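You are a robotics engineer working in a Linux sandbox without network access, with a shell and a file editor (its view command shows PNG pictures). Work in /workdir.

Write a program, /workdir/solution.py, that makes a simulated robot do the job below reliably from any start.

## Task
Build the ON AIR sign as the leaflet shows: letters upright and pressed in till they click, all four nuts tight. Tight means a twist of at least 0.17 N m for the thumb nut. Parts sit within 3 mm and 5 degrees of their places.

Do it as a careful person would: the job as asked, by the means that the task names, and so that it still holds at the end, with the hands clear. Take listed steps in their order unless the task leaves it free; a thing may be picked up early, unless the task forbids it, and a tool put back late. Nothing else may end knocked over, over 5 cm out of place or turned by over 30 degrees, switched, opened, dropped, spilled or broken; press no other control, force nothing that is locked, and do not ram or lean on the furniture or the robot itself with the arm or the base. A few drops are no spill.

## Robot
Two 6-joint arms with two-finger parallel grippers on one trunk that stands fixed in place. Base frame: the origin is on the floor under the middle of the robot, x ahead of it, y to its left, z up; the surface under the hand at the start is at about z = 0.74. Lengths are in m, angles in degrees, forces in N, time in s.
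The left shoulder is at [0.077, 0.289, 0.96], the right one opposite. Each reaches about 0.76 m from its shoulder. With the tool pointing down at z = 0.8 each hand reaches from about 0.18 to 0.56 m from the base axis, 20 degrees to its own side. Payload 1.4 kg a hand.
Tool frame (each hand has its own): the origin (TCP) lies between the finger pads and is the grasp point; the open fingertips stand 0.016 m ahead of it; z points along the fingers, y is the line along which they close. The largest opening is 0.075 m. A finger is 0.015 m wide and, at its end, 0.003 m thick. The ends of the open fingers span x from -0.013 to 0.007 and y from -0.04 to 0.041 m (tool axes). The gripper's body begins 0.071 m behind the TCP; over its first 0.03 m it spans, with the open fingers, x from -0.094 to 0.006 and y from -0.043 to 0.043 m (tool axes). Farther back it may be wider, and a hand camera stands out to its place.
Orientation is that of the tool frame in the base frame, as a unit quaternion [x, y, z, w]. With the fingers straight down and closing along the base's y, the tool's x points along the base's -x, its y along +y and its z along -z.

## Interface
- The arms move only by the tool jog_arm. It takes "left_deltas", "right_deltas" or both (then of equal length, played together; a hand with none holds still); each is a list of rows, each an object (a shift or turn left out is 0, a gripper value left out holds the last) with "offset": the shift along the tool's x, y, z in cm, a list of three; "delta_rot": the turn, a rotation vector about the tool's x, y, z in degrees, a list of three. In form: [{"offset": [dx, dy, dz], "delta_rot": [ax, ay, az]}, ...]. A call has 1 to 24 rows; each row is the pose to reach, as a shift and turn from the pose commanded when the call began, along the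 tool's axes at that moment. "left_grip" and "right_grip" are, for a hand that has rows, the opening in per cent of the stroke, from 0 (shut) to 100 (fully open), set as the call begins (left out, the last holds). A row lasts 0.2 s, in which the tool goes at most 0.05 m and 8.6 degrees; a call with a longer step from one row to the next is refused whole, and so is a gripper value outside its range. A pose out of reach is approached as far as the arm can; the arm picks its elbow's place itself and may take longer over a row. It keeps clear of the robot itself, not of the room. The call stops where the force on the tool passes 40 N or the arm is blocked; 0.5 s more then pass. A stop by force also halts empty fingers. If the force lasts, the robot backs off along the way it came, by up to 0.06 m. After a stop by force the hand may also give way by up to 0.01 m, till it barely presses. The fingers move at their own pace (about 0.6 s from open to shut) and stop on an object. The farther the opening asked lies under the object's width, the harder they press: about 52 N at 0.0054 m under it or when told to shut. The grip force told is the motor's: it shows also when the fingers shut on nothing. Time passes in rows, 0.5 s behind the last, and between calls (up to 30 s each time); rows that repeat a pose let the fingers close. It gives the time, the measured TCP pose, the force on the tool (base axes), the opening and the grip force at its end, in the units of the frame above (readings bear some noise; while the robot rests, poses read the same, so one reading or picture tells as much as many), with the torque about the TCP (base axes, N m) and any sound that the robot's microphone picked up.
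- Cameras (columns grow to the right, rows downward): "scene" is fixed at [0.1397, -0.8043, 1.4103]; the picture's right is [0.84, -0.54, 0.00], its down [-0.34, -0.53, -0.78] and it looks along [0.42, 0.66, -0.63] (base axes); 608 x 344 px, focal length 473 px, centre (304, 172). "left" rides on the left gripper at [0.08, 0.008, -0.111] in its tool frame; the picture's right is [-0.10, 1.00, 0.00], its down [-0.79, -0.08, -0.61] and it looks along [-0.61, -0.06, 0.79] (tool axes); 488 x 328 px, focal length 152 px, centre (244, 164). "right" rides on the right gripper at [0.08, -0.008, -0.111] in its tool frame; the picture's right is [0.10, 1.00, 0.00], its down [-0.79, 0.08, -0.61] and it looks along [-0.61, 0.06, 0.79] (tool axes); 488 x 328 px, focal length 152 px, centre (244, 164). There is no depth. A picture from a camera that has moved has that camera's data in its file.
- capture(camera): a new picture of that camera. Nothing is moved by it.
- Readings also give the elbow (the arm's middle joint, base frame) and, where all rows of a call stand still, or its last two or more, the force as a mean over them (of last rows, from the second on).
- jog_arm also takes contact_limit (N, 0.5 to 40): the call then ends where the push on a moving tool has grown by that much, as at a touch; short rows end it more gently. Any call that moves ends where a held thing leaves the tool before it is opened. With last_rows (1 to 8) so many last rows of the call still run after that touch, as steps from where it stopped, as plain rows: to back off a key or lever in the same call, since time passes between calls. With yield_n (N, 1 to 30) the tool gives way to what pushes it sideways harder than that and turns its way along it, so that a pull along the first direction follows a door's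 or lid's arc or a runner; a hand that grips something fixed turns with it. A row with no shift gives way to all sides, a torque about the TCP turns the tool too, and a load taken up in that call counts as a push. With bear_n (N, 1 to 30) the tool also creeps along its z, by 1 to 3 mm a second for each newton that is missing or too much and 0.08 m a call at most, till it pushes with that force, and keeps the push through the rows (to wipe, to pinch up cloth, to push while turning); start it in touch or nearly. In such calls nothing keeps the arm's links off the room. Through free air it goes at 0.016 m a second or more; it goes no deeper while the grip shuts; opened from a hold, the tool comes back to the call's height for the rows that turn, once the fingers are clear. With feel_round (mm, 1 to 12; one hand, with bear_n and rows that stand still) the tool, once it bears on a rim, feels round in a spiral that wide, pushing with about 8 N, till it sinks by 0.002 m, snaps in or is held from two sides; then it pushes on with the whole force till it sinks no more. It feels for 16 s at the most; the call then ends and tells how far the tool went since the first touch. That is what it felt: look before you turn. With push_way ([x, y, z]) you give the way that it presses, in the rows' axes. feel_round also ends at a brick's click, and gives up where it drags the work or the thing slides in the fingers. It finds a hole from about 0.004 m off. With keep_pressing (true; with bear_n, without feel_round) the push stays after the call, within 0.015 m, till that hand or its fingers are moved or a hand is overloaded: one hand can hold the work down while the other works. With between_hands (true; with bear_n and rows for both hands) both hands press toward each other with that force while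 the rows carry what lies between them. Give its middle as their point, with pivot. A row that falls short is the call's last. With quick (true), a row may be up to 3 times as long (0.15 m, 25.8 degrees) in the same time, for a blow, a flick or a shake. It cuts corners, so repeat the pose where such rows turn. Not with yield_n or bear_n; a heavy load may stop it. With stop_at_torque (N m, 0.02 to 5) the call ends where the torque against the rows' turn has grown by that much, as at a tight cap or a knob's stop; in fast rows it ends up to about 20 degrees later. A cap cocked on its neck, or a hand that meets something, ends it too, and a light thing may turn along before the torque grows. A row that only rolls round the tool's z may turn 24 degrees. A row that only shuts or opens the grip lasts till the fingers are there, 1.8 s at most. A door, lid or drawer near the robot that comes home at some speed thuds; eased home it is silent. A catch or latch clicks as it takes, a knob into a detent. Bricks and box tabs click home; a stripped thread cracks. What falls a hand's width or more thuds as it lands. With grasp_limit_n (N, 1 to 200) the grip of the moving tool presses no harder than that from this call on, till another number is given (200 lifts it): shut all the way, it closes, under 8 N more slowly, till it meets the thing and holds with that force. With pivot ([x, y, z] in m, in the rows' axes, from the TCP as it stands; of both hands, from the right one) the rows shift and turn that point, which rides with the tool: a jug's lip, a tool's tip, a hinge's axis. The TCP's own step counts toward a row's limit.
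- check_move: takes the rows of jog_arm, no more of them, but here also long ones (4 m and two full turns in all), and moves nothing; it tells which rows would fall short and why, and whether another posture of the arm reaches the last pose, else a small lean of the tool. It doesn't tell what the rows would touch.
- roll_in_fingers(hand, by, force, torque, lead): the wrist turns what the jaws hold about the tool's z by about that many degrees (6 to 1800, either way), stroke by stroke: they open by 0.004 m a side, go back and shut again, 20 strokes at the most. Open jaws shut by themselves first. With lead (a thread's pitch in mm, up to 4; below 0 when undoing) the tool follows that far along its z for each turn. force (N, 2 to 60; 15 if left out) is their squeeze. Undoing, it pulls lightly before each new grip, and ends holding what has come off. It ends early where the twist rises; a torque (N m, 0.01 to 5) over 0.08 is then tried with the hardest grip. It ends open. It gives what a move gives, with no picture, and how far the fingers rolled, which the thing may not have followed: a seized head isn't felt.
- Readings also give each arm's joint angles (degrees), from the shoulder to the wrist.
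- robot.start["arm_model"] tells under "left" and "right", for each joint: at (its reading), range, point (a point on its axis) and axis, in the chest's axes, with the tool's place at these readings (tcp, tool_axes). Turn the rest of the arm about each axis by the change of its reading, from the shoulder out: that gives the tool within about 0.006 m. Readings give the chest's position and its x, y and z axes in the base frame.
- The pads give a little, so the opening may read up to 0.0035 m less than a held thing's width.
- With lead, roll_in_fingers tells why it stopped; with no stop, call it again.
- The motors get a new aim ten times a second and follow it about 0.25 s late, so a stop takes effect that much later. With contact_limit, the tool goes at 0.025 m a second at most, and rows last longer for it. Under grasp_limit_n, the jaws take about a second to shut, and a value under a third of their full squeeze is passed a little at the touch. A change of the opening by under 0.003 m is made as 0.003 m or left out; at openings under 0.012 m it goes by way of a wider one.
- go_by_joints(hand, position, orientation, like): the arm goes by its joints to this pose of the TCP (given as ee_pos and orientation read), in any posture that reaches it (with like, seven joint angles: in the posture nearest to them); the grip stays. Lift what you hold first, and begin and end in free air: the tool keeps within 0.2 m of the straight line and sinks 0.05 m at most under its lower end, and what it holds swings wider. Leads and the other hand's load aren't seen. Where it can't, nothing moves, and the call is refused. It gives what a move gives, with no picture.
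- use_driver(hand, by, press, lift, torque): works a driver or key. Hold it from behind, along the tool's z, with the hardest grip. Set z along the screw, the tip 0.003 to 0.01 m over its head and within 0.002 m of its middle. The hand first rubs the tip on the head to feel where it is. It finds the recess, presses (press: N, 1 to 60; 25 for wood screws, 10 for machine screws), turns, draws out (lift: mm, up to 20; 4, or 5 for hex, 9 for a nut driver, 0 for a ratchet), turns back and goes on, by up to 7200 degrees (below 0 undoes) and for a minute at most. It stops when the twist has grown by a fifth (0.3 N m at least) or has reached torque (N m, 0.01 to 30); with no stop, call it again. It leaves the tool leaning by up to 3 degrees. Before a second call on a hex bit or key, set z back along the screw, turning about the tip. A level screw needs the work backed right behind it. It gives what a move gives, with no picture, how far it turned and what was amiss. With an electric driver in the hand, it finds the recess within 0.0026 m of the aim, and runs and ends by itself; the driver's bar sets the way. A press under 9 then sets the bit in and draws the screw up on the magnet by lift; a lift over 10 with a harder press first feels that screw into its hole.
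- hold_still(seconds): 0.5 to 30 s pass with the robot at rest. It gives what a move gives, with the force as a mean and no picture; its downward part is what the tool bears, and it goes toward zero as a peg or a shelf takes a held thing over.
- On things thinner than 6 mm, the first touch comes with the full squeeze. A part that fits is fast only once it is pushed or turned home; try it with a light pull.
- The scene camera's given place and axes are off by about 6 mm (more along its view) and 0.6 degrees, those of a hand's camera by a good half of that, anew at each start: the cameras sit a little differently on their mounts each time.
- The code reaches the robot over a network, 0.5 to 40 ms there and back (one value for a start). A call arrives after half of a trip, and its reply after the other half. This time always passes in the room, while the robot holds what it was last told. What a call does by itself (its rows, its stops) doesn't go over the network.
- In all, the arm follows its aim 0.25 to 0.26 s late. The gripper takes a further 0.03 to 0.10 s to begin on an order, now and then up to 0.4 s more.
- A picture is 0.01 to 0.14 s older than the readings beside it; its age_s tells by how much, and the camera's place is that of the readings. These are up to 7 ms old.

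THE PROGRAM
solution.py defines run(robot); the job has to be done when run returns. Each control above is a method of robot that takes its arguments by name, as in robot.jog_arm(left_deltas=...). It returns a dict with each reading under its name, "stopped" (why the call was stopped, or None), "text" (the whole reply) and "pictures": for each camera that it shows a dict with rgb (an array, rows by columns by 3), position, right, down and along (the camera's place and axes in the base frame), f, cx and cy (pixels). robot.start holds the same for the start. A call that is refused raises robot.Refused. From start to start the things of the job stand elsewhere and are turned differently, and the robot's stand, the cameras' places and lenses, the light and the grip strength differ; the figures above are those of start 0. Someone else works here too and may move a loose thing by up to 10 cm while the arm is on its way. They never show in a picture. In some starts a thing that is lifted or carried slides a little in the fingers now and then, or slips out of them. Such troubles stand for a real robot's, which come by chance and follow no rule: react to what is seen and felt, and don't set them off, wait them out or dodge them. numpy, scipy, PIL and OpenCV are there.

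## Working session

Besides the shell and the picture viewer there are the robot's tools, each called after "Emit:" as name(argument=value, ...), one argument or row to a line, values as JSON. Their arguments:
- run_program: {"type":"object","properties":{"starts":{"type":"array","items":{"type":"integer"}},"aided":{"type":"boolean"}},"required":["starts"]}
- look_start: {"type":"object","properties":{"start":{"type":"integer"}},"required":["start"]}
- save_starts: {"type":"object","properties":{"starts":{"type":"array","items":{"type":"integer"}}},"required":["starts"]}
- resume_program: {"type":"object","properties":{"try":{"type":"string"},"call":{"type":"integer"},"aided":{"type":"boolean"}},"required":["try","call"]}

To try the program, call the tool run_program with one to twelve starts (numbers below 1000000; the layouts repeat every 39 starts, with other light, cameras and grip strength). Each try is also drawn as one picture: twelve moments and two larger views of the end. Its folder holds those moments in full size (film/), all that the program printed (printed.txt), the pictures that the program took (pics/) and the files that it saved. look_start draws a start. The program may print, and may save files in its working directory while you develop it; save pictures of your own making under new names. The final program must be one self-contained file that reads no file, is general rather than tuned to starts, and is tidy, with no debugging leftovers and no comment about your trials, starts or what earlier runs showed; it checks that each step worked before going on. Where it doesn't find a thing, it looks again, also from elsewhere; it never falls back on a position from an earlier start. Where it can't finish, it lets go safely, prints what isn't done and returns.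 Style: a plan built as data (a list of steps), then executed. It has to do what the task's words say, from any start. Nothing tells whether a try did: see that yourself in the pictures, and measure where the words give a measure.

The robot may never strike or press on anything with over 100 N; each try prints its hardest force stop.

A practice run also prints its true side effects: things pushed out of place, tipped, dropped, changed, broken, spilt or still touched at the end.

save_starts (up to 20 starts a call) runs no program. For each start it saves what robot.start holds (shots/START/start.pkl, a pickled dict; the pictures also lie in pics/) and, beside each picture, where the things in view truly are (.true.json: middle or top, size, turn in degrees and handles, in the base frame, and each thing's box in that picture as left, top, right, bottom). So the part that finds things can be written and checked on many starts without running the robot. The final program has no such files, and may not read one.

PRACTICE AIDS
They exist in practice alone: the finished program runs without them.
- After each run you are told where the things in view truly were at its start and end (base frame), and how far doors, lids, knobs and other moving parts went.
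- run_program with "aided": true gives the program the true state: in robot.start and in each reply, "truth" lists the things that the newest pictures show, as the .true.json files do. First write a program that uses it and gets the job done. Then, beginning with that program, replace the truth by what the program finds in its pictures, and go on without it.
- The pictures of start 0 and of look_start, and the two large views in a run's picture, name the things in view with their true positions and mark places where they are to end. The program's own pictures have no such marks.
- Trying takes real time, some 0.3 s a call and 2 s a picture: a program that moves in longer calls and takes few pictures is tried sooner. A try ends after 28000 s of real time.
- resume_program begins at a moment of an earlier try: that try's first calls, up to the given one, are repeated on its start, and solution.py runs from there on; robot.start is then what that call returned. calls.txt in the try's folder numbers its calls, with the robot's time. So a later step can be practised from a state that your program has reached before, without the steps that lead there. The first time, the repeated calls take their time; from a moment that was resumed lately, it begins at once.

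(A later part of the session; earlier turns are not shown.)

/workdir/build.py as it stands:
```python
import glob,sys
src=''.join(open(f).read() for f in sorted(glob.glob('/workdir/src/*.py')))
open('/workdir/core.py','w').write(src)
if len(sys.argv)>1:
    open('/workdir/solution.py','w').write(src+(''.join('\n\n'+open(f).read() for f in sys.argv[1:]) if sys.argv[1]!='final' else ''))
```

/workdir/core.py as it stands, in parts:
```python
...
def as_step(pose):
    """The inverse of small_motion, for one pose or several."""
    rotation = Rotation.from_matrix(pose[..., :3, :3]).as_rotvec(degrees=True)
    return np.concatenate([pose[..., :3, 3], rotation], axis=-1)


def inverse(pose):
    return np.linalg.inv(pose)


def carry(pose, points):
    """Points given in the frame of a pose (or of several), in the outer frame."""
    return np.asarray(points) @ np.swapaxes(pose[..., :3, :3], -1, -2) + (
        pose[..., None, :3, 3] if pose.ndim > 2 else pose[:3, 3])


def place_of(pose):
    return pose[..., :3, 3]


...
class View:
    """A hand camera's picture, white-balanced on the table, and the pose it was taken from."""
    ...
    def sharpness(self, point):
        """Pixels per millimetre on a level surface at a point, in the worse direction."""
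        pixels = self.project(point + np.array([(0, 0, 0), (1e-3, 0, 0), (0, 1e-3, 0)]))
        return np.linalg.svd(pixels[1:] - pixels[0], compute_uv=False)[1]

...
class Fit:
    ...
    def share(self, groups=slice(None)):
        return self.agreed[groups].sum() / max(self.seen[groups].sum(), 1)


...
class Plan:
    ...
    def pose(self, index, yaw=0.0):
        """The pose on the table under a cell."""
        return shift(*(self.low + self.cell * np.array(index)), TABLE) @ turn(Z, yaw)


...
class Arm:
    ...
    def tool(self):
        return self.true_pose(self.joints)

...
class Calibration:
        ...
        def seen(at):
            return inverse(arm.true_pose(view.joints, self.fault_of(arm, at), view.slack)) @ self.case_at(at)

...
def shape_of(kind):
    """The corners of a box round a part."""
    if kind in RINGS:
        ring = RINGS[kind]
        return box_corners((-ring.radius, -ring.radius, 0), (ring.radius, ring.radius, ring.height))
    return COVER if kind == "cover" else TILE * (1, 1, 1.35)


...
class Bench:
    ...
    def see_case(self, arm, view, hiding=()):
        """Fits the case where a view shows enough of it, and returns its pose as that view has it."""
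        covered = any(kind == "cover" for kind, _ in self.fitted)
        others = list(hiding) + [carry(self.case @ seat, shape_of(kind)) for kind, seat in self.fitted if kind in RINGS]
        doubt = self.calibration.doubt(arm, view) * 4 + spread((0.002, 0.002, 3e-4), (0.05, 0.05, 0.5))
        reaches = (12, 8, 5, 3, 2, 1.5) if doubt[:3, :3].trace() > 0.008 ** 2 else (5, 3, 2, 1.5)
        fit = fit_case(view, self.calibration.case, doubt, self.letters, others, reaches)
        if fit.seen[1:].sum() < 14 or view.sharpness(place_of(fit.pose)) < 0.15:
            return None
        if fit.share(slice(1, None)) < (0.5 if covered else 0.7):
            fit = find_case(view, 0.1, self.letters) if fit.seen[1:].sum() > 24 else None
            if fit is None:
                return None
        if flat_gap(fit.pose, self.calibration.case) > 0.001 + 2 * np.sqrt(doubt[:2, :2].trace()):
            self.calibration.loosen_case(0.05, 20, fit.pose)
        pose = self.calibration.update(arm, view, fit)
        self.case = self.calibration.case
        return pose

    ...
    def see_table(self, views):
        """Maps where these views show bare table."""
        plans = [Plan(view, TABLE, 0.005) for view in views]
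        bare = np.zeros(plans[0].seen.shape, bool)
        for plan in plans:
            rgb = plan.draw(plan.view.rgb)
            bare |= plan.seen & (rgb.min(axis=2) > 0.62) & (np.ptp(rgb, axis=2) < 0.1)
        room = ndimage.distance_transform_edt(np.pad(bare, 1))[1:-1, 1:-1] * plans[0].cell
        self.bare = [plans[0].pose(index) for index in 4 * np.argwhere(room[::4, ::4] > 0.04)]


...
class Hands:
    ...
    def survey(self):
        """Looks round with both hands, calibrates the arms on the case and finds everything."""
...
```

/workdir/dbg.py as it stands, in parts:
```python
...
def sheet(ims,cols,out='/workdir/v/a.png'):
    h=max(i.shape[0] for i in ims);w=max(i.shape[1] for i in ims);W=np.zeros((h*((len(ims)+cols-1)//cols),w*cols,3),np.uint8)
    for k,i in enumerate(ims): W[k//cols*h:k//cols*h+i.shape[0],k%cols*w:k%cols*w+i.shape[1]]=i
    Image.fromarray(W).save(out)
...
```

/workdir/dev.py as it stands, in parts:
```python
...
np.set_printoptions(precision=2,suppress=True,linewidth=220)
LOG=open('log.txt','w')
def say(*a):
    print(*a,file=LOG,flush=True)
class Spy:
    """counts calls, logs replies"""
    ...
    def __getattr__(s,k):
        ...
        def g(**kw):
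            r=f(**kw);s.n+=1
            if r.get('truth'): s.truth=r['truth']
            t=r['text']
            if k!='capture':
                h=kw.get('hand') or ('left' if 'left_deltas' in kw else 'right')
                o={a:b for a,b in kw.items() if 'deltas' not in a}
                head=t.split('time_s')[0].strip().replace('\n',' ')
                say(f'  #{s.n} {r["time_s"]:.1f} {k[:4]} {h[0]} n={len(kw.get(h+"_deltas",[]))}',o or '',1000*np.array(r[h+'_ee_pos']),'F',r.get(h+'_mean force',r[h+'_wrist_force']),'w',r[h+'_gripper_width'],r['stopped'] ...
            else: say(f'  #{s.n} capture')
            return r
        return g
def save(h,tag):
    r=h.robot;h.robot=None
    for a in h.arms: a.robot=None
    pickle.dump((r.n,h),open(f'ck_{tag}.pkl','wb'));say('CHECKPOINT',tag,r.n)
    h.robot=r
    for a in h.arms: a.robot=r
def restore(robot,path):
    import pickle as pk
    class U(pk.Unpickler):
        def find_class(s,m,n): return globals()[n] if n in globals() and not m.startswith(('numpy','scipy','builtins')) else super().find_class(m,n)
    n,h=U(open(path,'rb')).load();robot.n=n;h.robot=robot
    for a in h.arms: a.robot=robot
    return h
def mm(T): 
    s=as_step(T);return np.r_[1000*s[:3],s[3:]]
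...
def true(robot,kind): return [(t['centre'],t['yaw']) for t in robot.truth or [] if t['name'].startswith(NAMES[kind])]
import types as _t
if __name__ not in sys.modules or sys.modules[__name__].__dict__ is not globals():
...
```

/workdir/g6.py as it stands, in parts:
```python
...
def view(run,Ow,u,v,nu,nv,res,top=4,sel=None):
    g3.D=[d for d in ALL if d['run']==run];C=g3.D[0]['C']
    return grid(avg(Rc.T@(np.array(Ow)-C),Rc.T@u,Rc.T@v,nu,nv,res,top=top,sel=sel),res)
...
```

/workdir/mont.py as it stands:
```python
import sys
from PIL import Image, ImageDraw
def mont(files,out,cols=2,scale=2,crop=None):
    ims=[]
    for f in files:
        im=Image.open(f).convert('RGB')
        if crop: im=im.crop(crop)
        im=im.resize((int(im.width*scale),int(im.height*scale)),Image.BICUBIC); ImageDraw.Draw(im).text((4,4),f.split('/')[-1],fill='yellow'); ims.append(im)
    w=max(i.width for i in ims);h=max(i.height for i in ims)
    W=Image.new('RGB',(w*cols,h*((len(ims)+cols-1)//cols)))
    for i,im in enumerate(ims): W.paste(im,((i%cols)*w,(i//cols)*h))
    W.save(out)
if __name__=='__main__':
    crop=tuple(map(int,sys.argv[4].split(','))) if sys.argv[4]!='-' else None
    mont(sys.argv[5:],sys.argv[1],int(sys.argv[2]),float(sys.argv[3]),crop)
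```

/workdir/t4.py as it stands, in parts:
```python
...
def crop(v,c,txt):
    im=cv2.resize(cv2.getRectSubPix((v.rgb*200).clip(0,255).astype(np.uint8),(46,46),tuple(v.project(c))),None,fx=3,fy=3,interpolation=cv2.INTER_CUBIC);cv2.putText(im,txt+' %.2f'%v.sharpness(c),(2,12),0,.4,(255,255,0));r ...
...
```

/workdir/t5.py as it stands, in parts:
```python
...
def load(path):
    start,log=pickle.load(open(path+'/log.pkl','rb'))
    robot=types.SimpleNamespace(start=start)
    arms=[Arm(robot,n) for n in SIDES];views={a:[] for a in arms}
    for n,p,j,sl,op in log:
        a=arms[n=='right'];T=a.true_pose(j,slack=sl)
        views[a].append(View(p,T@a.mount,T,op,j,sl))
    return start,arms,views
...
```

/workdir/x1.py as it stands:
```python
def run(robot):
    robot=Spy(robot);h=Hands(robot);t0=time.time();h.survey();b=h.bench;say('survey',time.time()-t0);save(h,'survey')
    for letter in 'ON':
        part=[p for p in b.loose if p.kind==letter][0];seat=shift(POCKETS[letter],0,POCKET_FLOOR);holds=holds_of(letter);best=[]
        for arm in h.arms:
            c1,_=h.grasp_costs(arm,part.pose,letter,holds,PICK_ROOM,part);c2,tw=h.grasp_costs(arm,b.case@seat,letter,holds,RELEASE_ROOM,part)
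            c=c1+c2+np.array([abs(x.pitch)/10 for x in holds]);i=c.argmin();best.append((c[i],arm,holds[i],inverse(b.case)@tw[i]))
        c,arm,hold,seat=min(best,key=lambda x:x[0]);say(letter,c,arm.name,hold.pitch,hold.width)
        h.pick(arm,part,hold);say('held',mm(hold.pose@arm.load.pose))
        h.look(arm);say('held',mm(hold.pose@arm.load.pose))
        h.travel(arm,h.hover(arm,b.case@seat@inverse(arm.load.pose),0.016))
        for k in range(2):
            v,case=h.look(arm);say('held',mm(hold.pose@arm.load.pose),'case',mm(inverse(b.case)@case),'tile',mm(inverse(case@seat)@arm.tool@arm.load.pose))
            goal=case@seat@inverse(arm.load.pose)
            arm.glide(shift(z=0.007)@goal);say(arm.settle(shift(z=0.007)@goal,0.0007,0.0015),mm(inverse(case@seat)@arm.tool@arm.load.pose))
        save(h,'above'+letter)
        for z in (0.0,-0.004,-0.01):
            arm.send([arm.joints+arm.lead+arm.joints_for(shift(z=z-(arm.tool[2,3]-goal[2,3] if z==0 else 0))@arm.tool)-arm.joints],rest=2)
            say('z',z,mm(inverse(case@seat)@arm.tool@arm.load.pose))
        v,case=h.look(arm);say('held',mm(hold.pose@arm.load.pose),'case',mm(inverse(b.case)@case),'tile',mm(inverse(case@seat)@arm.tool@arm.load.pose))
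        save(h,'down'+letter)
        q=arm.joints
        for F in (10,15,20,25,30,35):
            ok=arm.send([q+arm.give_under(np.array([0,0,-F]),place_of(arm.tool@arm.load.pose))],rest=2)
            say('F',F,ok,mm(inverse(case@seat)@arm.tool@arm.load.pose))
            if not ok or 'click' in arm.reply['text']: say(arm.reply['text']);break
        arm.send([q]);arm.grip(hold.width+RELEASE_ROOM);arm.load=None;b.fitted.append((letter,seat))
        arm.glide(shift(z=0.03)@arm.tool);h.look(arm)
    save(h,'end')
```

```bash
cd /workdir && python3 - <<'E'
s=open('dev.py').read()
s=s[:s.index('import types as _t')]
s=s.replace('''    pickle.dump((r.n,h),open(f'ck_{tag}.pkl','wb'));say('CHECKPOINT',tag,r.n)''','''    class P(pickle.Pickler):
        def persistent_id(s,o): return o.__name__ if isinstance(o,type) and globals().get(o.__name__) is o and o.__module__==Hands.__module__ else None
    with open(f'ck_{tag}.pkl','wb') as f: P(f).dump((r.n,h))
    say('CHECKPOINT',tag,r.n)''')
s=s.replace('''        def find_class(s,m,n): return globals()[n] if n in globals() and not m.startswith(('numpy','scipy','builtins')) else super().find_class(m,n)''','''        def persistent_load(s,n): return globals()[n]''')
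open('dev.py','w').write(s)
E
python3 build.py dev.py x1.py; cat runs/017_start4/log.txt | head -50
```

```text
  #1 1.9 jog_ l n=7 {'left_grip': 100.0} [269.8 420.8 932.9] F [0.4, -0.3, 0.1] w 0.075   
  #2 3.0 jog_ r n=3 {'right_grip': 100.0} [ 270.8 -421.2  932.9] F [1.6, -0.7, 0.0] w 0.075   
  #3 4.1 jog_ l n=3  [268.9 420.1 931.4] F [-0.6, -1.4, -0.8] w 0.075   
  #4 capture
  #5 6.0 jog_ l n=7  [452.7 441.6 922. ] F [-1.7, -0.4, -0.8] w 0.075   
  #6 capture
  #7 8.4 jog_ l n=9  [573.6 319.5 923.5] F [-0.7, 0.0, 0.2] w 0.075   
  #8 capture
  #9 10.5 jog_ l n=8  [511.1  97.3 934.2] F [-2.0, 1.6, -1.1] w 0.075   
  #10 capture
  #11 13.4 jog_ l n=12  [388.  100.1 922.2] F [0.4, -0.9, -0.7] w 0.075   
  #12 capture
  #13 16.9 jog_ l n=15  [351.2  78.9 932.6] F [0.7, 0.6, -0.2] w 0.075   
  #14 capture
  #15 21.5 jog_ l n=11  [389.9  81.4 888. ] F [0.4, 0.3, 0.3] w 0.075   
  #16 capture
  #17 25.5 jog_ l n=17  [385.5 164.2 887.5] F [0.8, -0.3, -0.4] w 0.075   
  #18 capture
  #19 27.9 jog_ l n=9  [389.1 123.9 887.5] F [-2.3, 0.7, -0.7] w 0.075   
  #20 capture
  #21 30.6 jog_ l n=11  [272.7 426.4 933.8] F [1.4, -0.1, 0.3] w 0.075   
  #22 31.8 jog_ r n=3  [ 269.3 -419.8  931.2] F [-1.3, 0.2, -0.9] w 0.075   
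  #23 capture
  #24 33.7 jog_ r n=7  [ 452.6 -441.5  922.7] F [-1.9, 0.4, -0.5] w 0.075   
  #25 capture
  #26 36.0 jog_ r n=9  [ 574.8 -320.1  924.4] F [-0.4, 0.1, 0.2] w 0.075   
  #27 capture
  #28 38.1 jog_ r n=8  [510. -99. 933.] F [-2.2, -1.0, -1.2] w 0.075   
  #29 capture
  #30 41.0 jog_ r n=12  [ 389.4 -100.8  922.1] F [0.8, 0.7, 0.3] w 0.075   
  #31 capture
  #32 44.5 jog_ r n=15  [350.9 -78.8 932.4] F [0.8, 0.8, -0.4] w 0.075   
  #33 capture
  #34 48.9 jog_ r n=11  [391.5  16.2 891.9] F [-0.9, -0.2, -0.4] w 0.075   
  #35 capture
  #36 52.9 jog_ r n=17  [385.9 -67.9 888.4] F [1.1, 1.0, -0.4] w 0.075   
  #37 capture
  #38 55.3 jog_ r n=9  [388.3 -27.8 889.7] F [-2.0, -2.1, -1.5] w 0.075   
  #39 capture
  #40 58.7 jog_ r n=14  [ 275.4 -425.6  931.1] F [1.3, -0.4, 0.4] w 0.075   
survey 54.61482048034668
```

Emit:
run_program(
  starts=[4],
)

```text
start 4: the program crashed; ended at 93 s after 53 calls; force stops 0; side effects: ns o is still touched; picture: runs/018_start4/film.png
truly, at the start (base frame, m): sign case middle [0.37, 0.048, 0.768], turned -90.0 degrees; spacer sleeve middle [0.57, -0.164, 0.75], turned -127.0 degrees; spacer sleeve middle [0.24, -0.082, 0.75], turned -135.0 degrees; spacer sleeve middle [0.554, -0.11, 0.75], turned 138.0 degrees; spacer sleeve middle [0.489, -0.334, 0.75], turned -36.0 degrees; clear cover middle [0.481, 0.023, 0.802], turned -88.0 degrees; red letter tile middle [0.284, 0.444, 0.749], turned 63.0 degrees; orange letter tile middle [0.226, 0.134, 0.749], turned -59.0 degrees; yellow letter tile middle [0.584, 0.132, 0.749], turned 50.0 degrees; green letter tile middle [0.401, 0.443, 0.749], turned -87.0 degrees; blue letter tile middle [0.274, 0.284, 0.749], turned 135.0 degrees; thumb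 nut middle [0.466, -0.208, 0.747], turned -131.0 degrees; thumb nut middle [0.609, -0.118, 0.747], turned -109.0 degrees; thumb nut middle [0.302, -0.238, 0.747], turned 102.0 degrees; thumb nut middle [0.388, -0.248, 0.747], turned 20.0 degrees; cover stand middle [0.481, 0.023, 0.752], turned -88.0 degrees
truly, at the end (base frame, m): sign case middle [0.37, 0.048, 0.768], turned -90.0 degrees; spacer sleeve middle [0.57, -0.164, 0.75], turned -127.0 degrees; spacer sleeve middle [0.24, -0.082, 0.75], turned -135.0 degrees; spacer sleeve middle [0.554, -0.11, 0.75], turned 138.0 degrees; spacer sleeve middle [0.489, -0.334, 0.75], turned -36.0 degrees; clear cover middle [0.481, 0.023, 0.802], turned -88.0 degrees; red letter tile middle [0.367, 0.165, 0.781], turned -89.0 degrees; orange letter tile middle [0.226, 0.134, 0.749], turned -59.0 degrees; yellow letter tile middle [0.584, 0.132, 0.749], turned 50.0 degrees; blue letter tile middle [0.274, 0.284, 0.749], turned 135.0 degrees; thumb nut middle [0.466, -0.208, 0.747], turned -131.0 degrees; thumb nut middle [0.609, -0.118, 0.747], turned -109.0 degrees; thumb nut middle [0.302, -0.238, 0.747], turned 102.0 degrees; thumb nut middle [0.388, -0.248, 0.747], turned 20.0 degrees; cover stand middle [0.481, 0.023, 0.752], turned -88.0 degrees
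Traceback (most recent call last):
  File "solution.py", line 1377, in run
    v,case=h.look(arm);say('held',mm(hold.pose@arm.load.pose),'case',mm(inverse(b.case)@case),'tile',mm(inverse(case@seat)@arm.tool@arm.load.pose))
                                                                        ~~~~~~~~~~~~~~~^~~~~
ValueError: matmul: Input operand 1 does not have enough dimensions (has 0, gufunc core with signature (n?,k),(k,m?)->(n?,m?) requires 1)
```

```bash
cd /workdir && tail -n +41 runs/018_start4/log.txt; ls runs/018_start4/pics/*.png | tail -4; python3 mont.py v/a.png 2 1.5 - $(ls runs/018_start4/pics/*.png | tail -4)
```

```text
survey 55.90960669517517
CHECKPOINT survey 40
O 0.6430482195026327 left 0 0.052
  #41 77.6 jog_ l n=12  [278.5 446.4 803.2] F [-0.58, -0.57, 0.49] w 0.075   
  #42 78.3 jog_ l n=1 {'grasp_limit_n': 200, 'left_grip': 93.33333333333333} [278.3 446.7 803.2] F [-0.37, -0.57, 0.65] w 0.07   
  #43 capture
  #44 80.9 jog_ l n=7  [278.9 449.  762.4] F [0.1, 0.5, 0.3] w 0.07   
  #45 81.8 jog_ l n=2  [278.4 449.5 762. ] F [0.7, 0.4, 0.3] w 0.07   
  #46 82.7 jog_ l n=2  [278.1 449.  762.2] F [1.1, -0.6, 0.7] w 0.07   
  #47 83.6 jog_ l n=2  [278.3 448.7 762.8] F [0.3, 0.1, -0.9] w 0.07   
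  #48 84.5 jog_ l n=2  [279.5 449.7 763.7] F [0.7, -0.5, -0.6] w 0.07   
  #49 86.0 jog_ l n=1 {'grasp_limit_n': 30, 'left_grip': 0.0} [279.8 450.2 763.7] F [0.7, 0.25, -0.46] w 0.0512   
held [0.32 0.   0.41 0.   0.   0.  ]
  #50 capture
held [ 0.92 -0.06  0.57 -0.01 -0.45  0.02]
  #51 91.4 jog_ l n=24  [372.7 213.4 853.6] F [-2.1, 0.9, -0.5] w 0.0512   
  #52 93.3 jog_ l n=7  [368.4 156.3 795.4] F [-0.8, 0.2, 0.7] w 0.0512   
  #53 capture
runs/018_start4/pics/047_right.png
runs/018_start4/pics/052_left.png
runs/018_start4/pics/060_left.png
runs/018_start4/pics/064_left.png
```

View /workdir/v/a.png

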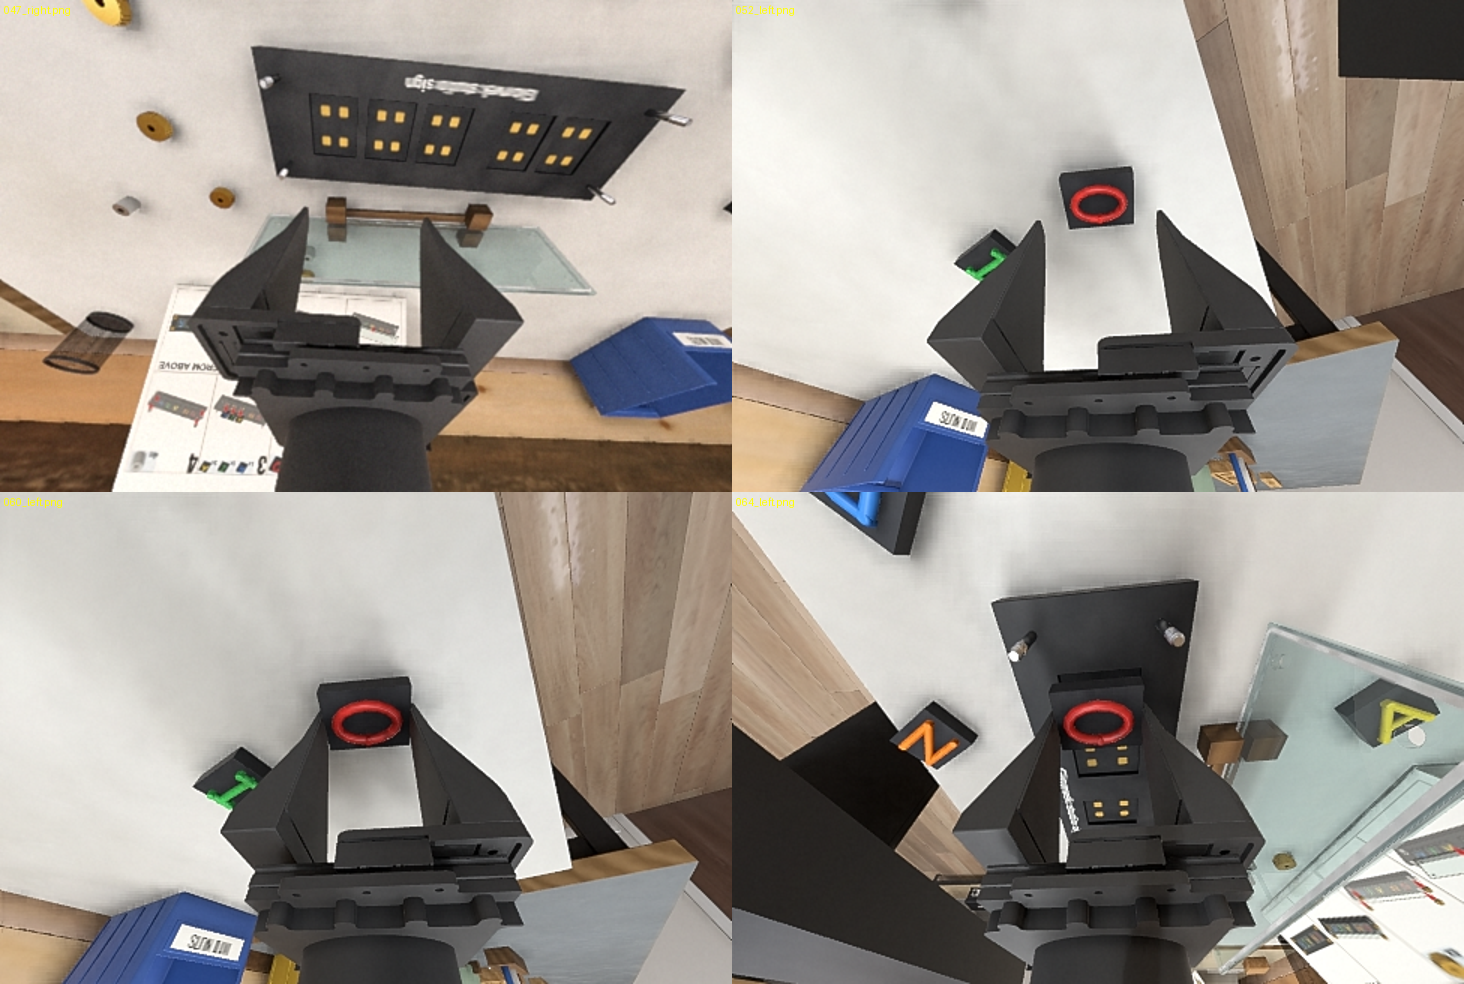

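```bash
cd /workdir && python3 - <<'E'
s=open('dev.py').read()
s=s.replace("def save(h,tag):","def save(h,tag,quiet=False):").replace("open(f'ck_{tag}.pkl','wb')","open(f'ck/{tag}.pkl','wb')").replace("    say('CHECKPOINT',tag,r.n)","    if not quiet: say('CHECKPOINT',tag,r.n)")
s=s.replace("LOG=open('log.txt','w')","LOG=open('log.txt','w');os.makedirs('ck',exist_ok=True)")
s=s.replace("else: say(f'  #{s.n} capture')","""else:
                s.shots+=1;say(f'  #{s.n} capture {s.shots}')
                if s.hands: s.hands.cam=kw['camera'];s.hands.meta={k:v for k,v in r['pictures'][kw['camera']].items() if k!='rgb'};save(s.hands,s.shots,True)""").replace("s.n=0;","s.n=0;s.shots=0;s.hands=None;")
s=s.replace("    for a in h.arms: a.robot=robot\n    return h","    for a in h.arms: a.robot=robot\n    robot.hands=h\n    return h")
open('dev.py','w').write(s)
p='src/d_bench.py';s=open(p).read()
s=s.replace('''        if fit.seen[1:].sum() < 14 or view.sharpness(place_of(fit.pose)) < 0.15:
            return None
        if fit.share(slice(1, None)) < (0.5 if covered else 0.7):''','''        if fit.seen.sum() < 24 or fit.seen[1:].sum() < 6 or view.sharpness(place_of(fit.pose)) < 0.15:
            return None
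        if fit.share(slice(1, None)) < (0.5 if covered else 0.65) or fit.share() < 0.5:''')
s=s.replace("self.bare = [plans[0].pose(index) for index in 4 * np.argwhere(room[::4, ::4] > 0.04)]","self.bare = plans[0].low + 4 * plans[0].cell * np.argwhere(room[::4, ::4] > 0.04)")
open(p,'w').write(s)
E
cat > rp.py <<'E'
"""replay: h,arm,view=look(run,k)"""
import pickle,glob,core,dbg,numpy as np,cv2
from core import *
from PIL import Image
class U(pickle.Unpickler):
    def persistent_load(s,n): return getattr(core,n)
def state(run,tag): return U(open(f'/workdir/runs/{run}/ck/{tag}.pkl','rb')).load()[1]
def look(run,k):
    h=state(run,k);f=[x for x in sorted(glob.glob(f'/workdir/runs/{run}/pics/*.png'),key=lambda x:int(x.split('/')[-1].split('_')[0])) if '/000_' not in x][k-1]
    arm=h.arms[h.cam=='right'];p=dict(h.meta,rgb=np.array(Image.open(f).convert('RGB')))
    return h,arm,View(p,arm.tool@arm.mount,arm.tool,arm.opening,arm.joints,arm.slack)
def mm(T):
    s=as_step(T);return np.r_[1000*s[:3],s[3:]]
E
cat > pic.py <<'E'
"""pic.py run k1 k2 ... -> v/a.png"""
import sys,glob,mont
run=sys.argv[1];fs=[x for x in sorted(glob.glob(f'/workdir/runs/{run}/pics/*.png'),key=lambda x:int(x.split('/')[-1].split('_')[0])) if '/000_' not in x]
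ks=[int(k) for k in sys.argv[2:] if ',' not in k];crop=[tuple(map(int,k.split(','))) for k in sys.argv[2:] if ',' in k]
mont.mont([fs[k-1 if k>0 else k] for k in ks],'/workdir/v/a.png',2 if len(ks)<=4 else 3,(1.3 if len(ks)<=4 else 1) if not crop else 440/(crop[0][2]-crop[0][0]),crop[0] if crop else None)
E
sed -i 's/robot=Spy(robot);h=Hands(robot);/robot=Spy(robot);h=robot.hands=Hands(robot);/' x1.py; python3 build.py dev.py x1.py
```

```text
(no output)
```

Emit:
run_program(
  starts=[4],
)

```text
start 4: the program crashed; ended at 97 s after 58 calls; force stops 0; side effects: ns o is still touched; picture: runs/019_start4/film.png
truly, at the start (base frame, m): sign case middle [0.37, 0.048, 0.768], turned -90.0 degrees; spacer sleeve middle [0.57, -0.164, 0.75], turned -127.0 degrees; spacer sleeve middle [0.24, -0.082, 0.75], turned -135.0 degrees; spacer sleeve middle [0.554, -0.11, 0.75], turned 138.0 degrees; spacer sleeve middle [0.489, -0.334, 0.75], turned -36.0 degrees; clear cover middle [0.481, 0.023, 0.802], turned -88.0 degrees; red letter tile middle [0.284, 0.444, 0.749], turned 63.0 degrees; orange letter tile middle [0.226, 0.134, 0.749], turned -59.0 degrees; yellow letter tile middle [0.584, 0.132, 0.749], turned 50.0 degrees; green letter tile middle [0.401, 0.443, 0.749], turned -87.0 degrees; blue letter tile middle [0.274, 0.284, 0.749], turned 135.0 degrees; thumb nut middle [0.466, -0.208, 0.747], turned -131.0 degrees; thumb nut middle [0.609, -0.118, 0.747], turned -109.0 degrees; thumb nut middle [0.302, -0.238, 0.747], turned 102.0 degrees; thumb nut middle [0.388, -0.248, 0.747], turned 20.0 degrees; cover stand middle [0.481, 0.023, 0.752], turned -88.0 degrees
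truly, at the end (base frame, m): sign case middle [0.37, 0.048, 0.768], turned -90.0 degrees; spacer sleeve middle [0.57, -0.164, 0.75], turned -127.0 degrees; spacer sleeve middle [0.24, -0.082, 0.75], turned -135.0 degrees; spacer sleeve middle [0.554, -0.11, 0.75], turned 138.0 degrees; spacer sleeve middle [0.489, -0.334, 0.75], turned -36.0 degrees; clear cover middle [0.481, 0.023, 0.802], turned -88.0 degrees; red letter tile middle [0.369, 0.164, 0.772], turned -89.0 degrees; orange letter tile middle [0.226, 0.134, 0.749], turned -59.0 degrees; yellow letter tile middle [0.584, 0.132, 0.749], turned 50.0 degrees; blue letter tile middle [0.274, 0.284, 0.749], turned 135.0 degrees; thumb nut middle [0.466, -0.208, 0.747], turned -131.0 degrees; thumb nut middle [0.609, -0.118, 0.747], turned -109.0 degrees; thumb nut middle [0.302, -0.238, 0.747], turned 102.0 degrees; thumb nut middle [0.388, -0.248, 0.747], turned 20.0 degrees; cover stand middle [0.481, 0.023, 0.752], turned -88.0 degrees
Traceback (most recent call last):
  File "solution.py", line 1380, in run
    v,case=h.look(arm);say('held',mm(hold.pose@arm.load.pose),'case',mm(inverse(b.case)@case),'tile',mm(inverse(case@seat)@arm.tool@arm.load.pose))
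                                                                        ~~~~~~~~~~~~~~~^~~~~
ValueError: matmul: Input operand 1 does not have enough dimensions (has 0, gufunc core with signature (n?,k),(k,m?)->(n?,m?) requires 1)
```

```bash
cd /workdir && tail -n +41 runs/019_start4/log.txt
```

```text
survey 55.50613021850586
CHECKPOINT survey 40
O 0.649868592288335 left 0 0.052
  #41 77.4 jog_ l n=12  [278.9 446.6 802.8] F [0.05, -0.25, 0.66] w 0.075   
  #42 78.3 jog_ l n=1 {'grasp_limit_n': 200, 'left_grip': 93.33333333333333} [278.8 446.8 802.8] F [-0.14, -0.13, 0.49] w 0.07   
  #43 capture 19
  #44 80.9 jog_ l n=7  [278.7 449.1 761.4] F [0.3, -1.2, 0.9] w 0.07   
  #45 81.8 jog_ l n=2  [277.5 447.9 761.9] F [-0.6, -1.2, 0.7] w 0.07   
  #46 82.7 jog_ l n=2  [279.4 449.5 763. ] F [-0.8, -0.2, -0.1] w 0.07   
  #47 84.2 jog_ l n=1 {'grasp_limit_n': 30, 'left_grip': 0.0} [281.2 451.1 763.8] F [-0.36, -0.21, 0.3] w 0.0512   
held [-1.    0.   -0.17  0.    0.    0.  ]
  #48 capture 20
held [-0.35 -0.03  0.1   0.01 -1.33 -0.  ]
  #49 89.6 jog_ l n=24  [372.6 211.4 853.7] F [-1.8, 0.7, 0.0] w 0.0512   
  #50 91.5 jog_ l n=7  [367.8 155.7 795.2] F [-0.4, 0.4, 0.3] w 0.0512   
  #51 capture 21
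held [-0.25 -0.24 -0.01 -0.02 -1.36  0.08] case [-0.25  0.3  -0.12 -0.06  0.01  0.03] tile [-0.89 -3.01 14.79 -0.36 -0.37  0.43]
  #52 92.7 jog_ l n=3  [372.2 153.3 786.7] F [0.0, -0.3, -0.3] w 0.0512   
  #53 93.6 jog_ l n=2  [372.6 153.7 786.9] F [0.0, 0.2, 0.3] w 0.0512   
  #54 94.5 jog_ l n=2  [371.  153.6 786.6] F [0.3, -1.1, -0.5] w 0.0512   
  #55 95.4 jog_ l n=2  [369.9 154.8 786.5] F [0.6, 0.0, 0.1] w 0.0512   
  #56 96.3 jog_ l n=2  [369.2 155.8 786.7] F [0.3, 1.2, -1.0] w 0.0512   
  #57 97.2 jog_ l n=2  [370.8 154.5 786.6] F [1.4, -0.9, -0.2] w 0.0512   
True [0.03 0.15 6.16 0.04 0.03 0.1 ]
  #58 capture 22
```

```bash
cd /workdir && cat > r1.py <<'E'
import sys
from rp import *
ims=[]
show=dbg.spy(core)
for k in map(int,sys.argv[2:]):
    h,arm,v=look(sys.argv[1],k);b=h.bench
    hid=[carry(v.tool@arm.load.pose,shape_of(arm.load.kind))] if arm.load else []
    f0=core.fit_case
    def g(*a):
        r=f0(*a);print(k,r.seen,r.agreed,mm(inverse(b.case)@r.pose),np.sqrt(np.diag(inverse(r.information+1e-6*np.eye(6))))*[1e3,1e3,1e3,1,1,1]);return r
    core.fit_case=g
    print(b.see_case(arm,v,hid) is not None);core.fit_case=f0
    ims.append(show(scale=3,crop=(720,640)))
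dbg.sheet(ims,2)
E
python3 r1.py 019_start4 21 22
```

```text
21 [39  0  4  4  0  0] [38  0  4  4  0  0] [ 0.16  1.7  -0.81 -0.12  0.04  0.05] [0.13 0.21 0.22 0.6  0.17 0.11]
True
22 [39  0  4  0  0  0] [38  0  4  0  0  0] [-0.42  0.61  0.07 -0.1   0.03  0.1 ] [0.12 0.32 0.48 0.76 0.29 0.15]
False
```

View /workdir/v/a.png

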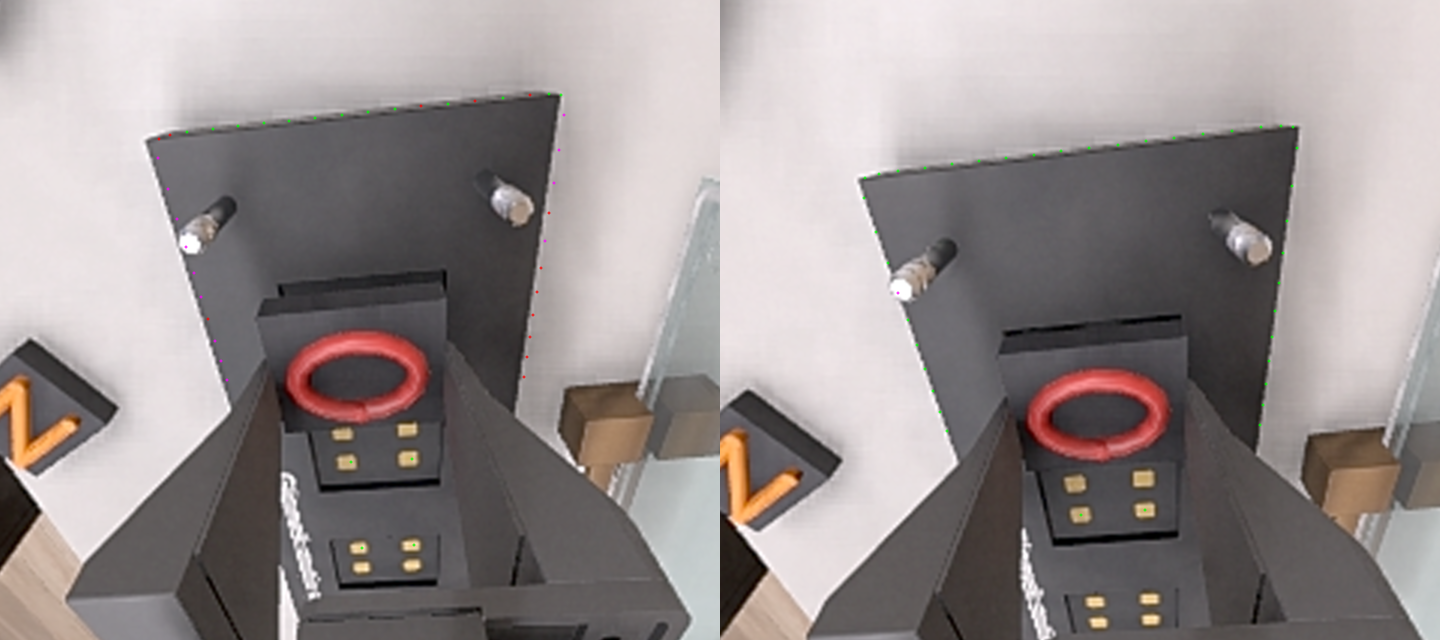

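```bash
cd /workdir && python3 - <<'E'
p='src/d_bench.py';s=open(p).read()
s=s.replace('''        if fit.seen.sum() < 24 or fit.seen[1:].sum() < 6 or view.sharpness(place_of(fit.pose)) < 0.15:
            return None
        if fit.share(slice(1, None)) < (0.5 if covered else 0.65) or fit.share() < 0.5:''','''        if fit.seen.sum() < 24 or view.sharpness(place_of(fit.pose)) < 0.15:
            return None
        if min(fit.share(), fit.share(slice(1, None)) if fit.seen[1:].sum() >= 12 else 1) < (0.5 if covered else 0.65):''')
open(p,'w').write(s)
s=open('x1.py').read()
s=s.replace("robot=Spy(robot);h=robot.hands=Hands(robot);t0=time.time();h.survey();b=h.bench;say('survey',time.time()-t0);save(h,'survey')","robot=Spy(robot);h=restore(robot,'/workdir/runs/019_start4/ck/survey.pkl');b=h.bench")
open('x1.py','w').write(s)
E
python3 build.py dev.py x1.py
```

```text
(no output)
```

Emit:
resume_program(
  try="019_start4",
  call=40,
)

```text
start 4: the program ran to its end; ended at 144 s after 81 calls; force stops 1, the hardest at 40 N; side effects: none; picture: runs/020_start4/film.png
truly, at the start (base frame, m): sign case middle [0.37, 0.048, 0.768], turned -90.0 degrees; spacer sleeve middle [0.57, -0.164, 0.75], turned -127.0 degrees; spacer sleeve middle [0.24, -0.082, 0.75], turned -135.0 degrees; spacer sleeve middle [0.554, -0.11, 0.75], turned 138.0 degrees; spacer sleeve middle [0.489, -0.334, 0.75], turned -36.0 degrees; clear cover middle [0.481, 0.023, 0.802], turned -88.0 degrees; red letter tile middle [0.284, 0.444, 0.749], turned 63.0 degrees; orange letter tile middle [0.226, 0.134, 0.749], turned -59.0 degrees; yellow letter tile middle [0.584, 0.132, 0.749], turned 50.0 degrees; green letter tile middle [0.401, 0.443, 0.749], turned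 -87.0 degrees; blue letter tile middle [0.274, 0.284, 0.749], turned 135.0 degrees; thumb nut middle [0.466, -0.208, 0.747], turned -131.0 degrees; thumb nut middle [0.609, -0.118, 0.747], turned -109.0 degrees; thumb nut middle [0.302, -0.238, 0.747], turned 102.0 degrees; thumb nut middle [0.388, -0.248, 0.747], turned 20.0 degrees; cover stand middle [0.481, 0.023, 0.752], turned -88.0 degrees
truly, at the end (base frame, m): sign case middle [0.37, 0.048, 0.768], turned -90.0 degrees; spacer sleeve middle [0.57, -0.164, 0.75], turned -127.0 degrees; spacer sleeve middle [0.24, -0.082, 0.75], turned -135.0 degrees; spacer sleeve middle [0.554, -0.11, 0.75], turned 138.0 degrees; spacer sleeve middle [0.489, -0.334, 0.75], turned -36.0 degrees; clear cover middle [0.481, 0.023, 0.802], turned -88.0 degrees; red letter tile middle [0.369, 0.163, 0.767], turned -90.0 degrees; orange letter tile middle [0.37, 0.112, 0.767], turned -89.0 degrees; yellow letter tile middle [0.584, 0.132, 0.749], turned 50.0 degrees; green letter tile middle [0.401, 0.443, 0.749], turned -87.0 degrees; blue letter tile middle [0.274, 0.284, 0.749], turned 135.0 degrees; thumb nut middle [0.466, -0.208, 0.747], turned -131.0 degrees; thumb nut middle [0.609, -0.118, 0.747], turned -109.0 degrees; thumb nut middle [0.302, -0.238, 0.747], turned 102.0 degrees; thumb nut middle [0.388, -0.248, 0.747], turned 20.0 degrees; cover stand middle [0.481, 0.023, 0.752], turned -88.0 degrees
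```

```bash
cd /workdir && cat runs/020_start4/log.txt | cut -c1-230
```

```text
O 0.649868592288335 left 0 0.052
  #41 62.1 jog_ l n=12  [278.8 446.6 803. ] F [-0.4, -0.05, 0.68] w 0.075   
  #42 63.0 jog_ l n=1 {'grasp_limit_n': 200, 'left_grip': 93.33333333333333} [278.8 446.9 802.9] F [-0.12, -0.29, 0.71] w 0.07   
  #43 capture 1
  #44 65.7 jog_ l n=7  [279.  448.2 761.9] F [0.1, -1.0, 0.6] w 0.07   
  #45 66.6 jog_ l n=2  [278.8 449.3 761.7] F [0.1, -0.2, 0.5] w 0.07   
  #46 67.5 jog_ l n=2  [279.5 450.7 761.7] F [1.4, 0.7, -1.2] w 0.07   
  #47 68.4 jog_ l n=2  [278.8 449.8 762. ] F [0.1, 0.2, 0.1] w 0.07   
  #48 69.3 jog_ l n=2  [277.6 449.2 762.4] F [0.5, -0.7, -0.8] w 0.07   
  #49 70.8 jog_ l n=1 {'grasp_limit_n': 30, 'left_grip': 0.0} [278.8 449.9 763.9] F [-0.19, 0.13, -0.65] w 0.0512   
held [ 1.31  0.   -0.36  0.    0.    0.  ]
  #50 capture 2
held [ 1.3  -0.06 -0.12 -0.05 -1.25  0.06]
  #51 76.2 jog_ l n=24  [371.7 212.3 854. ] F [-1.4, 1.0, 0.2] w 0.0512   
  #52 78.1 jog_ l n=7  [366.9 156.4 796.2] F [-0.3, 0.2, 0.1] w 0.0512   
  #53 capture 3
held [ 1.34 -0.23  0.1   0.02 -1.9   0.03] case [ 0.05  0.26 -0.25  0.03  0.05  0.12] tile [-0.64 -3.49 15.92 -0.07 -1.11  0.46]
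  #54 79.3 jog_ l n=3  [369.7 154.8 786.3] F [-1.3, 0.7, -0.4] w 0.0512   
  #55 80.2 jog_ l n=2  [371.6 153.5 787.1] F [-0.8, 1.1, 0.8] w 0.0512   
  #56 81.2 jog_ l n=2  [371.8 153.8 787.1] F [0.1, 0.2, 0.2] w 0.0512   
  #57 82.0 jog_ l n=2  [370.4 156.3 785.7] F [1.3, -0.6, -0.3] w 0.0512   
  #58 83.0 jog_ l n=2  [370.1 156.2 785.8] F [1.5, 0.0, -0.5] w 0.0512   
  #59 83.8 jog_ l n=2  [369.3 156.  786.1] F [2.1, -1.1, -1.4] w 0.0512   
  #60 84.8 jog_ l n=2  [368.8 156.1 786.1] F [0.1, 0.1, -0.8] w 0.0512   
False [-1.   -1.6   5.86 -0.21  0.18  0.05]
  #61 capture 4
held [ 1.34 -0.26  0.19  0.05 -1.99  0.01] case [-0.52  0.48  0.11 -0.01  0.04  0.13] tile [-0.13 -1.97  5.56 -0.1   0.08 -0.  ]
  #62 86.0 jog_ l n=3  [368.9 156.6 787.2] F [-1.0, 0.0, -1.1] w 0.0512   
  #63 86.9 jog_ l n=2  [372.2 156.8 788.5] F [0.3, -1.0, -0.8] w 0.0512   
  #64 87.8 jog_ l n=2  [372.5 156.5 788.5] F [1.7, -0.8, -0.4] w 0.0512   
  #65 88.7 jog_ l n=2  [372.4 156.7 788.5] F [1.0, 0.2, -0.9] w 0.0512   
  #66 89.6 jog_ l n=2  [372.5 156.6 788.4] F [1.4, -1.2, 0.1] w 0.0512   
  #67 90.5 jog_ l n=2  [372.5 156.8 788.5] F [1.0, -1.0, -0.7] w 0.0512   
  #68 91.4 jog_ l n=2  [371.2 157.4 787.8] F [0.6, -0.7, -1.0] w 0.0512   
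True [-0.06 -0.13  7.22  0.06  0.07 -0.01]
CHECKPOINT aboveO 68
  #69 92.5 jog_ l n=3  [372.1 156.  785.2] F [0.13, -0.2, 0.32] w 0.0512   
z 0.0 [ 1.41  0.98  4.56  0.69 -0.26 -0.02]
  #70 93.6 jog_ l n=3  [372.3 155.8 784.7] F [-1.17, 0.59, 3.57] w 0.0512   
z -0.004 [ 1.63  1.21  4.06  0.77 -0.34 -0.02]
  #71 94.7 jog_ l n=3  [372.1 155.6 784.1] F [-2.08, 0.28, 8.77] w 0.0512   
z -0.01 [ 1.74  1.08  3.44  0.93 -0.18 -0.03]
  #72 capture 5
held [ 1.33 -0.26  0.22  0.05 -2.06  0.01] case [ 0.65 -0.57 -0.84 -0.09  0.06 -0.16] tile [ 0.07  1.73  4.66  0.97 -0.24  0.3 ]
CHECKPOINT downO 72
  #73 95.9 jog_ l n=3  [371.3 154.4 783.6] F [0.08, 0.2, 10.5] w 0.0512   
F 10 True [ 1.37  0.86  4.17  0.8  -0.55  0.47]
  #74 97.0 jog_ l n=3  [370.9 154.7 782.6] F [-0.19, 0.23, 14.16] w 0.0512   
F 15 True [ 1.09  0.43  3.19  0.72 -0.63  0.47]
  #75 98.1 jog_ l n=3  [370.3 153.9 781.5] F [-0.74, 0.03, 17.98] w 0.0512   
F 20 True [ 1.85 -0.16  2.09  0.72 -0.63  0.47]
  #76 99.2 jog_ l n=3  [370.  154.1 780.1] F [-1.08, -0.3, 21.4] w 0.0512   
F 25 True [ 1.66 -0.42  0.7   0.8  -0.71  0.47]
  #77 100.1 jog_ l n=3  [369.9 154.6 778.1] F [0.8, 0.4, 0.5] w 0.0512 stopped in row 2 (left hand): the force on the tool passed its limit at 40 N (the readings are from after the stop); the commanded pose is now the measured one
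F 30 False [ 1.02 -0.63 -1.25  0.49 -0.38  0.32]
time_s: 100.1
left_ee_pos: [0.3699, 0.1546, 0.7781]
left_orientation: [0.718, 0.696, 0.013, 0.002]
left_wrist_force: [0.8, 0.4, 0.5]
left_ft_torque: [0.0, 0.0, 0.02]
left_gripper_width: 0.0512
left_grip_force: 27.3
left_joint angles: [32.2, 33.7, 0.0, 110.1, 35.7, 91.4, -59.6]
left_elbow: [0.2009, 0.211, 1.1797]
right_ee_pos: [0.2724, -0.4245, 0.9313]
right_orientation: [-0.018, 1.0, -0.017, 0.004]
right_wrist_force: [-0.1, -0.2, 0.6]
right_ft_torque: [0.04, -0.01, 0.01]
right_gripper_width: 0.075
right_grip_force: 0.1
right_joint angles: [-24.7, 2.7, 0.0, 113.0, 63.1, 91.6, -26.8]
right_elbow: [0.0891, -0.313, 1.224]
left joints allow a turn about the tool's z of: [50.0, -190.0]
chest position: [0.0, 0.0001, 0.96]
chest axes: [[1.0, 0.0, 0.0], [0.0, 1.0, 0.0], [0.0, 0.0, 1.0]]
stops so far: 1, the hardest at 40 N
stopped in row 2 (left hand): the force on the tool passed its limit at 40 N (the readings are from after the stop); the commanded pose is now the measured one
  #78 101.0 jog_ l n=2  [370.  155.3 778.6] F [0.1, 0.6, -1.3] w 0.0512   
  #79 101.9 jog_ l n=1 {'grasp_limit_n': 200, 'left_grip': 76.0} [370.5 154.7 778.8] F [0.85, -0.47, -0.76] w 0.0573   
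  #80 103.4 jog_ l n=5  [369.5 155.7 806.2] F [-0.5, -0.5, 0.3] w 0.0573   
  #81 capture 6
N 1.0044786006652118 left -5 0.052
  #82 105.9 jog_ l n=9  [223.7 122.9 802.3] F [0.0, 0.6, 0.9] w 0.0573   
  #83 106.8 jog_ l n=1 {'grasp_limit_n': 200, 'left_grip': 93.33333333333333} [223.  123.4 801.2] F [0.09, 0.09, 0.45] w 0.0701   
  #84 capture 7
  #85 109.5 jog_ l n=7  [222.2 120.9 761.6] F [0.5, -0.4, 1.1] w 0.0701   
  #86 110.4 jog_ l n=2  [221.8 124.3 762.4] F [-1.3, 0.5, 0.8] w 0.0701   
  #87 111.3 jog_ l n=2  [225.1 122.7 763.1] F [1.2, -0.7, -0.4] w 0.0701   
  #88 112.2 jog_ l n=2  [224.8 123.2 763.3] F [-0.6, -0.2, -1.0] w 0.0701   
  #89 113.9 jog_ l n=1 {'grasp_limit_n': 30, 'left_grip': 0.0} [225.3 123.  763.4] F [0.33, -0.23, -0.26] w 0.0512   
held [0.85 0.   0.98 0.   0.   0.  ]
  #90 capture 8
held [ 1.27  0.03  1.26  0.05 -0.86 -0.1 ]
  #91 117.4 jog_ l n=12  [366.6  99.9 792.7] F [0.2, -0.3, 0.1] w 0.0512   
  #92 capture 9
held [ 1.44  0.02  1.49  0.09 -1.72 -0.15] case [-0.86  0.34 -0.16  0.13  0.14  0.1 ] tile [ 3.96 -3.85 12.88 -0.59 -1.88  0.17]
  #93 118.6 jog_ l n=3  [368.3  99.9 784. ] F [0.1, 1.4, -0.4] w 0.0512   
  #94 119.6 jog_ l n=2  [370.4 102.8 784.7] F [-0.8, 1.2, 1.1] w 0.0512   
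  #95 120.5 jog_ l n=2  [370.5 103.1 785.7] F [0.1, 0.3, -0.2] w 0.0512   
  #96 121.4 jog_ l n=2  [370.3 103.5 785.8] F [1.0, 0.2, -0.6] w 0.0512   
  #97 122.3 jog_ l n=2  [368.5 103.9 785.8] F [-0.1, 0.4, -0.6] w 0.0512   
  #98 123.2 jog_ l n=2  [370.8 101.3 787.8] F [0.1, -0.3, -1.3] w 0.0512   
  #99 124.1 jog_ l n=2  [371.2 101.7 787.7] F [0.4, -0.6, -0.9] w 0.0512   
False [ 1.14  1.28  7.91  0.   -0.06  0.03]
  #100 capture 10
held [ 1.48 -0.03  1.61  0.12 -2.21 -0.19] case [-0.2   0.14  0.22  0.17  0.08  0.01] tile [ 0.58  1.31  7.65 -0.02 -0.49  0.09]
  #101 125.3 jog_ l n=3  [367.1 102.4 784.2] F [-1.3, 0.1, -0.2] w 0.0512   
  #102 126.2 jog_ l n=2  [366.4 103.6 784.8] F [-1.7, 1.5, 0.7] w 0.0512   
  #103 127.1 jog_ l n=2  [368.3 102.5 785.7] F [-1.4, 1.2, 0.2] w 0.0512   
  #104 128.0 jog_ l n=2  [369.5 102.7 786.7] F [-0.6, 1.2, 0.2] w 0.0512   
  #105 128.9 jog_ l n=2  [369.7 102.5 786.7] F [-1.1, 0.1, 0.7] w 0.0512   
  #106 129.8 jog_ l n=2  [370.6 100.9 786.3] F [-0.1, -0.4, -0.1] w 0.0512   
  #107 130.7 jog_ l n=2  [369.5 101.2 786.5] F [-0.5, 0.4, -0.7] w 0.0512   
True [ 0.53 -0.16  6.46 -0.02 -0.   -0.1 ]
CHECKPOINT aboveN 107
  #108 131.8 jog_ l n=3  [371.1 100.  784.8] F [-0.23, 0.43, 0.48] w 0.0512   
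z 0.0 [ 1.85  1.5   4.73  0.2  -0.41 -0.2 ]
  #109 132.9 jog_ l n=3  [371.5  99.9 784.3] F [-0.92, 0.16, 3.55] w 0.0512   
z -0.004 [ 1.95  1.96  4.21  0.37 -0.41 -0.05]
  #110 134.0 jog_ l n=3  [372.1 100.5 783.7] F [-1.58, -0.19, 7.32] w 0.0512   
z -0.01 [ 1.31  2.57  3.63  0.39 -0.26  0.11]
  #111 capture 11
held [ 1.49 -0.03  1.64  0.13 -2.35 -0.17] case [-0.42  0.89 -0.88  0.14  0.07  0.25] tile [ 1.76  1.88  4.97  0.41 -0.42 -0.15]
CHECKPOINT downN 111
  #112 135.2 jog_ l n=3  [371.1  99.1 783. ] F [-1.15, 1.61, 10.23] w 0.0512   
F 10 True [ 3.23  0.82  4.27  0.25 -0.73  0.02]
  #113 136.3 jog_ l n=3  [370.5  98.8 781.7] F [0.09, 1.14, 14.39] w 0.0512   
F 15 True [ 3.52  0.25  2.97  0.33 -0.81  0.02]
  #114 137.4 jog_ l n=3  [370.5  99.  781. ] F [-0.3, -0.08, 20.25] w 0.0512   
F 20 True [ 3.35  0.22  2.29  0.26 -0.89  0.11]
  #115 138.5 jog_ l n=3  [370.1  99.5 779.3] F [-1.78, 0.73, 23.36] w 0.0512   
F 25 True [ 2.78 -0.26  0.63 -0.01 -0.82 -0.36]
  #116 139.6 jog_ l n=3  [367.2  99.5 774.3] F [1.69, 0.16, 27.4] w 0.0517   
F 30 True [ 2.68 -3.33 -4.27 -0.57 -0.87 -0.4 ]
  #117 140.7 jog_ l n=3  [365.3 100.1 772.3] F [1.09, 0.22, 31.09] w 0.0515   
F 35 True [ 1.94 -5.4  -6.18 -1.13 -0.62 -0.43]
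  #118 141.8 jog_ l n=3  [369.6 101.3 779.4] F [0.7, -0.4, 0.1] w 0.0515   
  #119 142.7 jog_ l n=1 {'grasp_limit_n': 200, 'left_grip': 76.0} [369.5 101.3 779.4] F [0.99, -0.65, -0.26] w 0.0575   
  #120 144.2 jog_ l n=5  [367.7 103.5 807.3] F [0.4, 0.2, -0.7] w 0.0575   
  #121 capture 12
CHECKPOINT end 121
```

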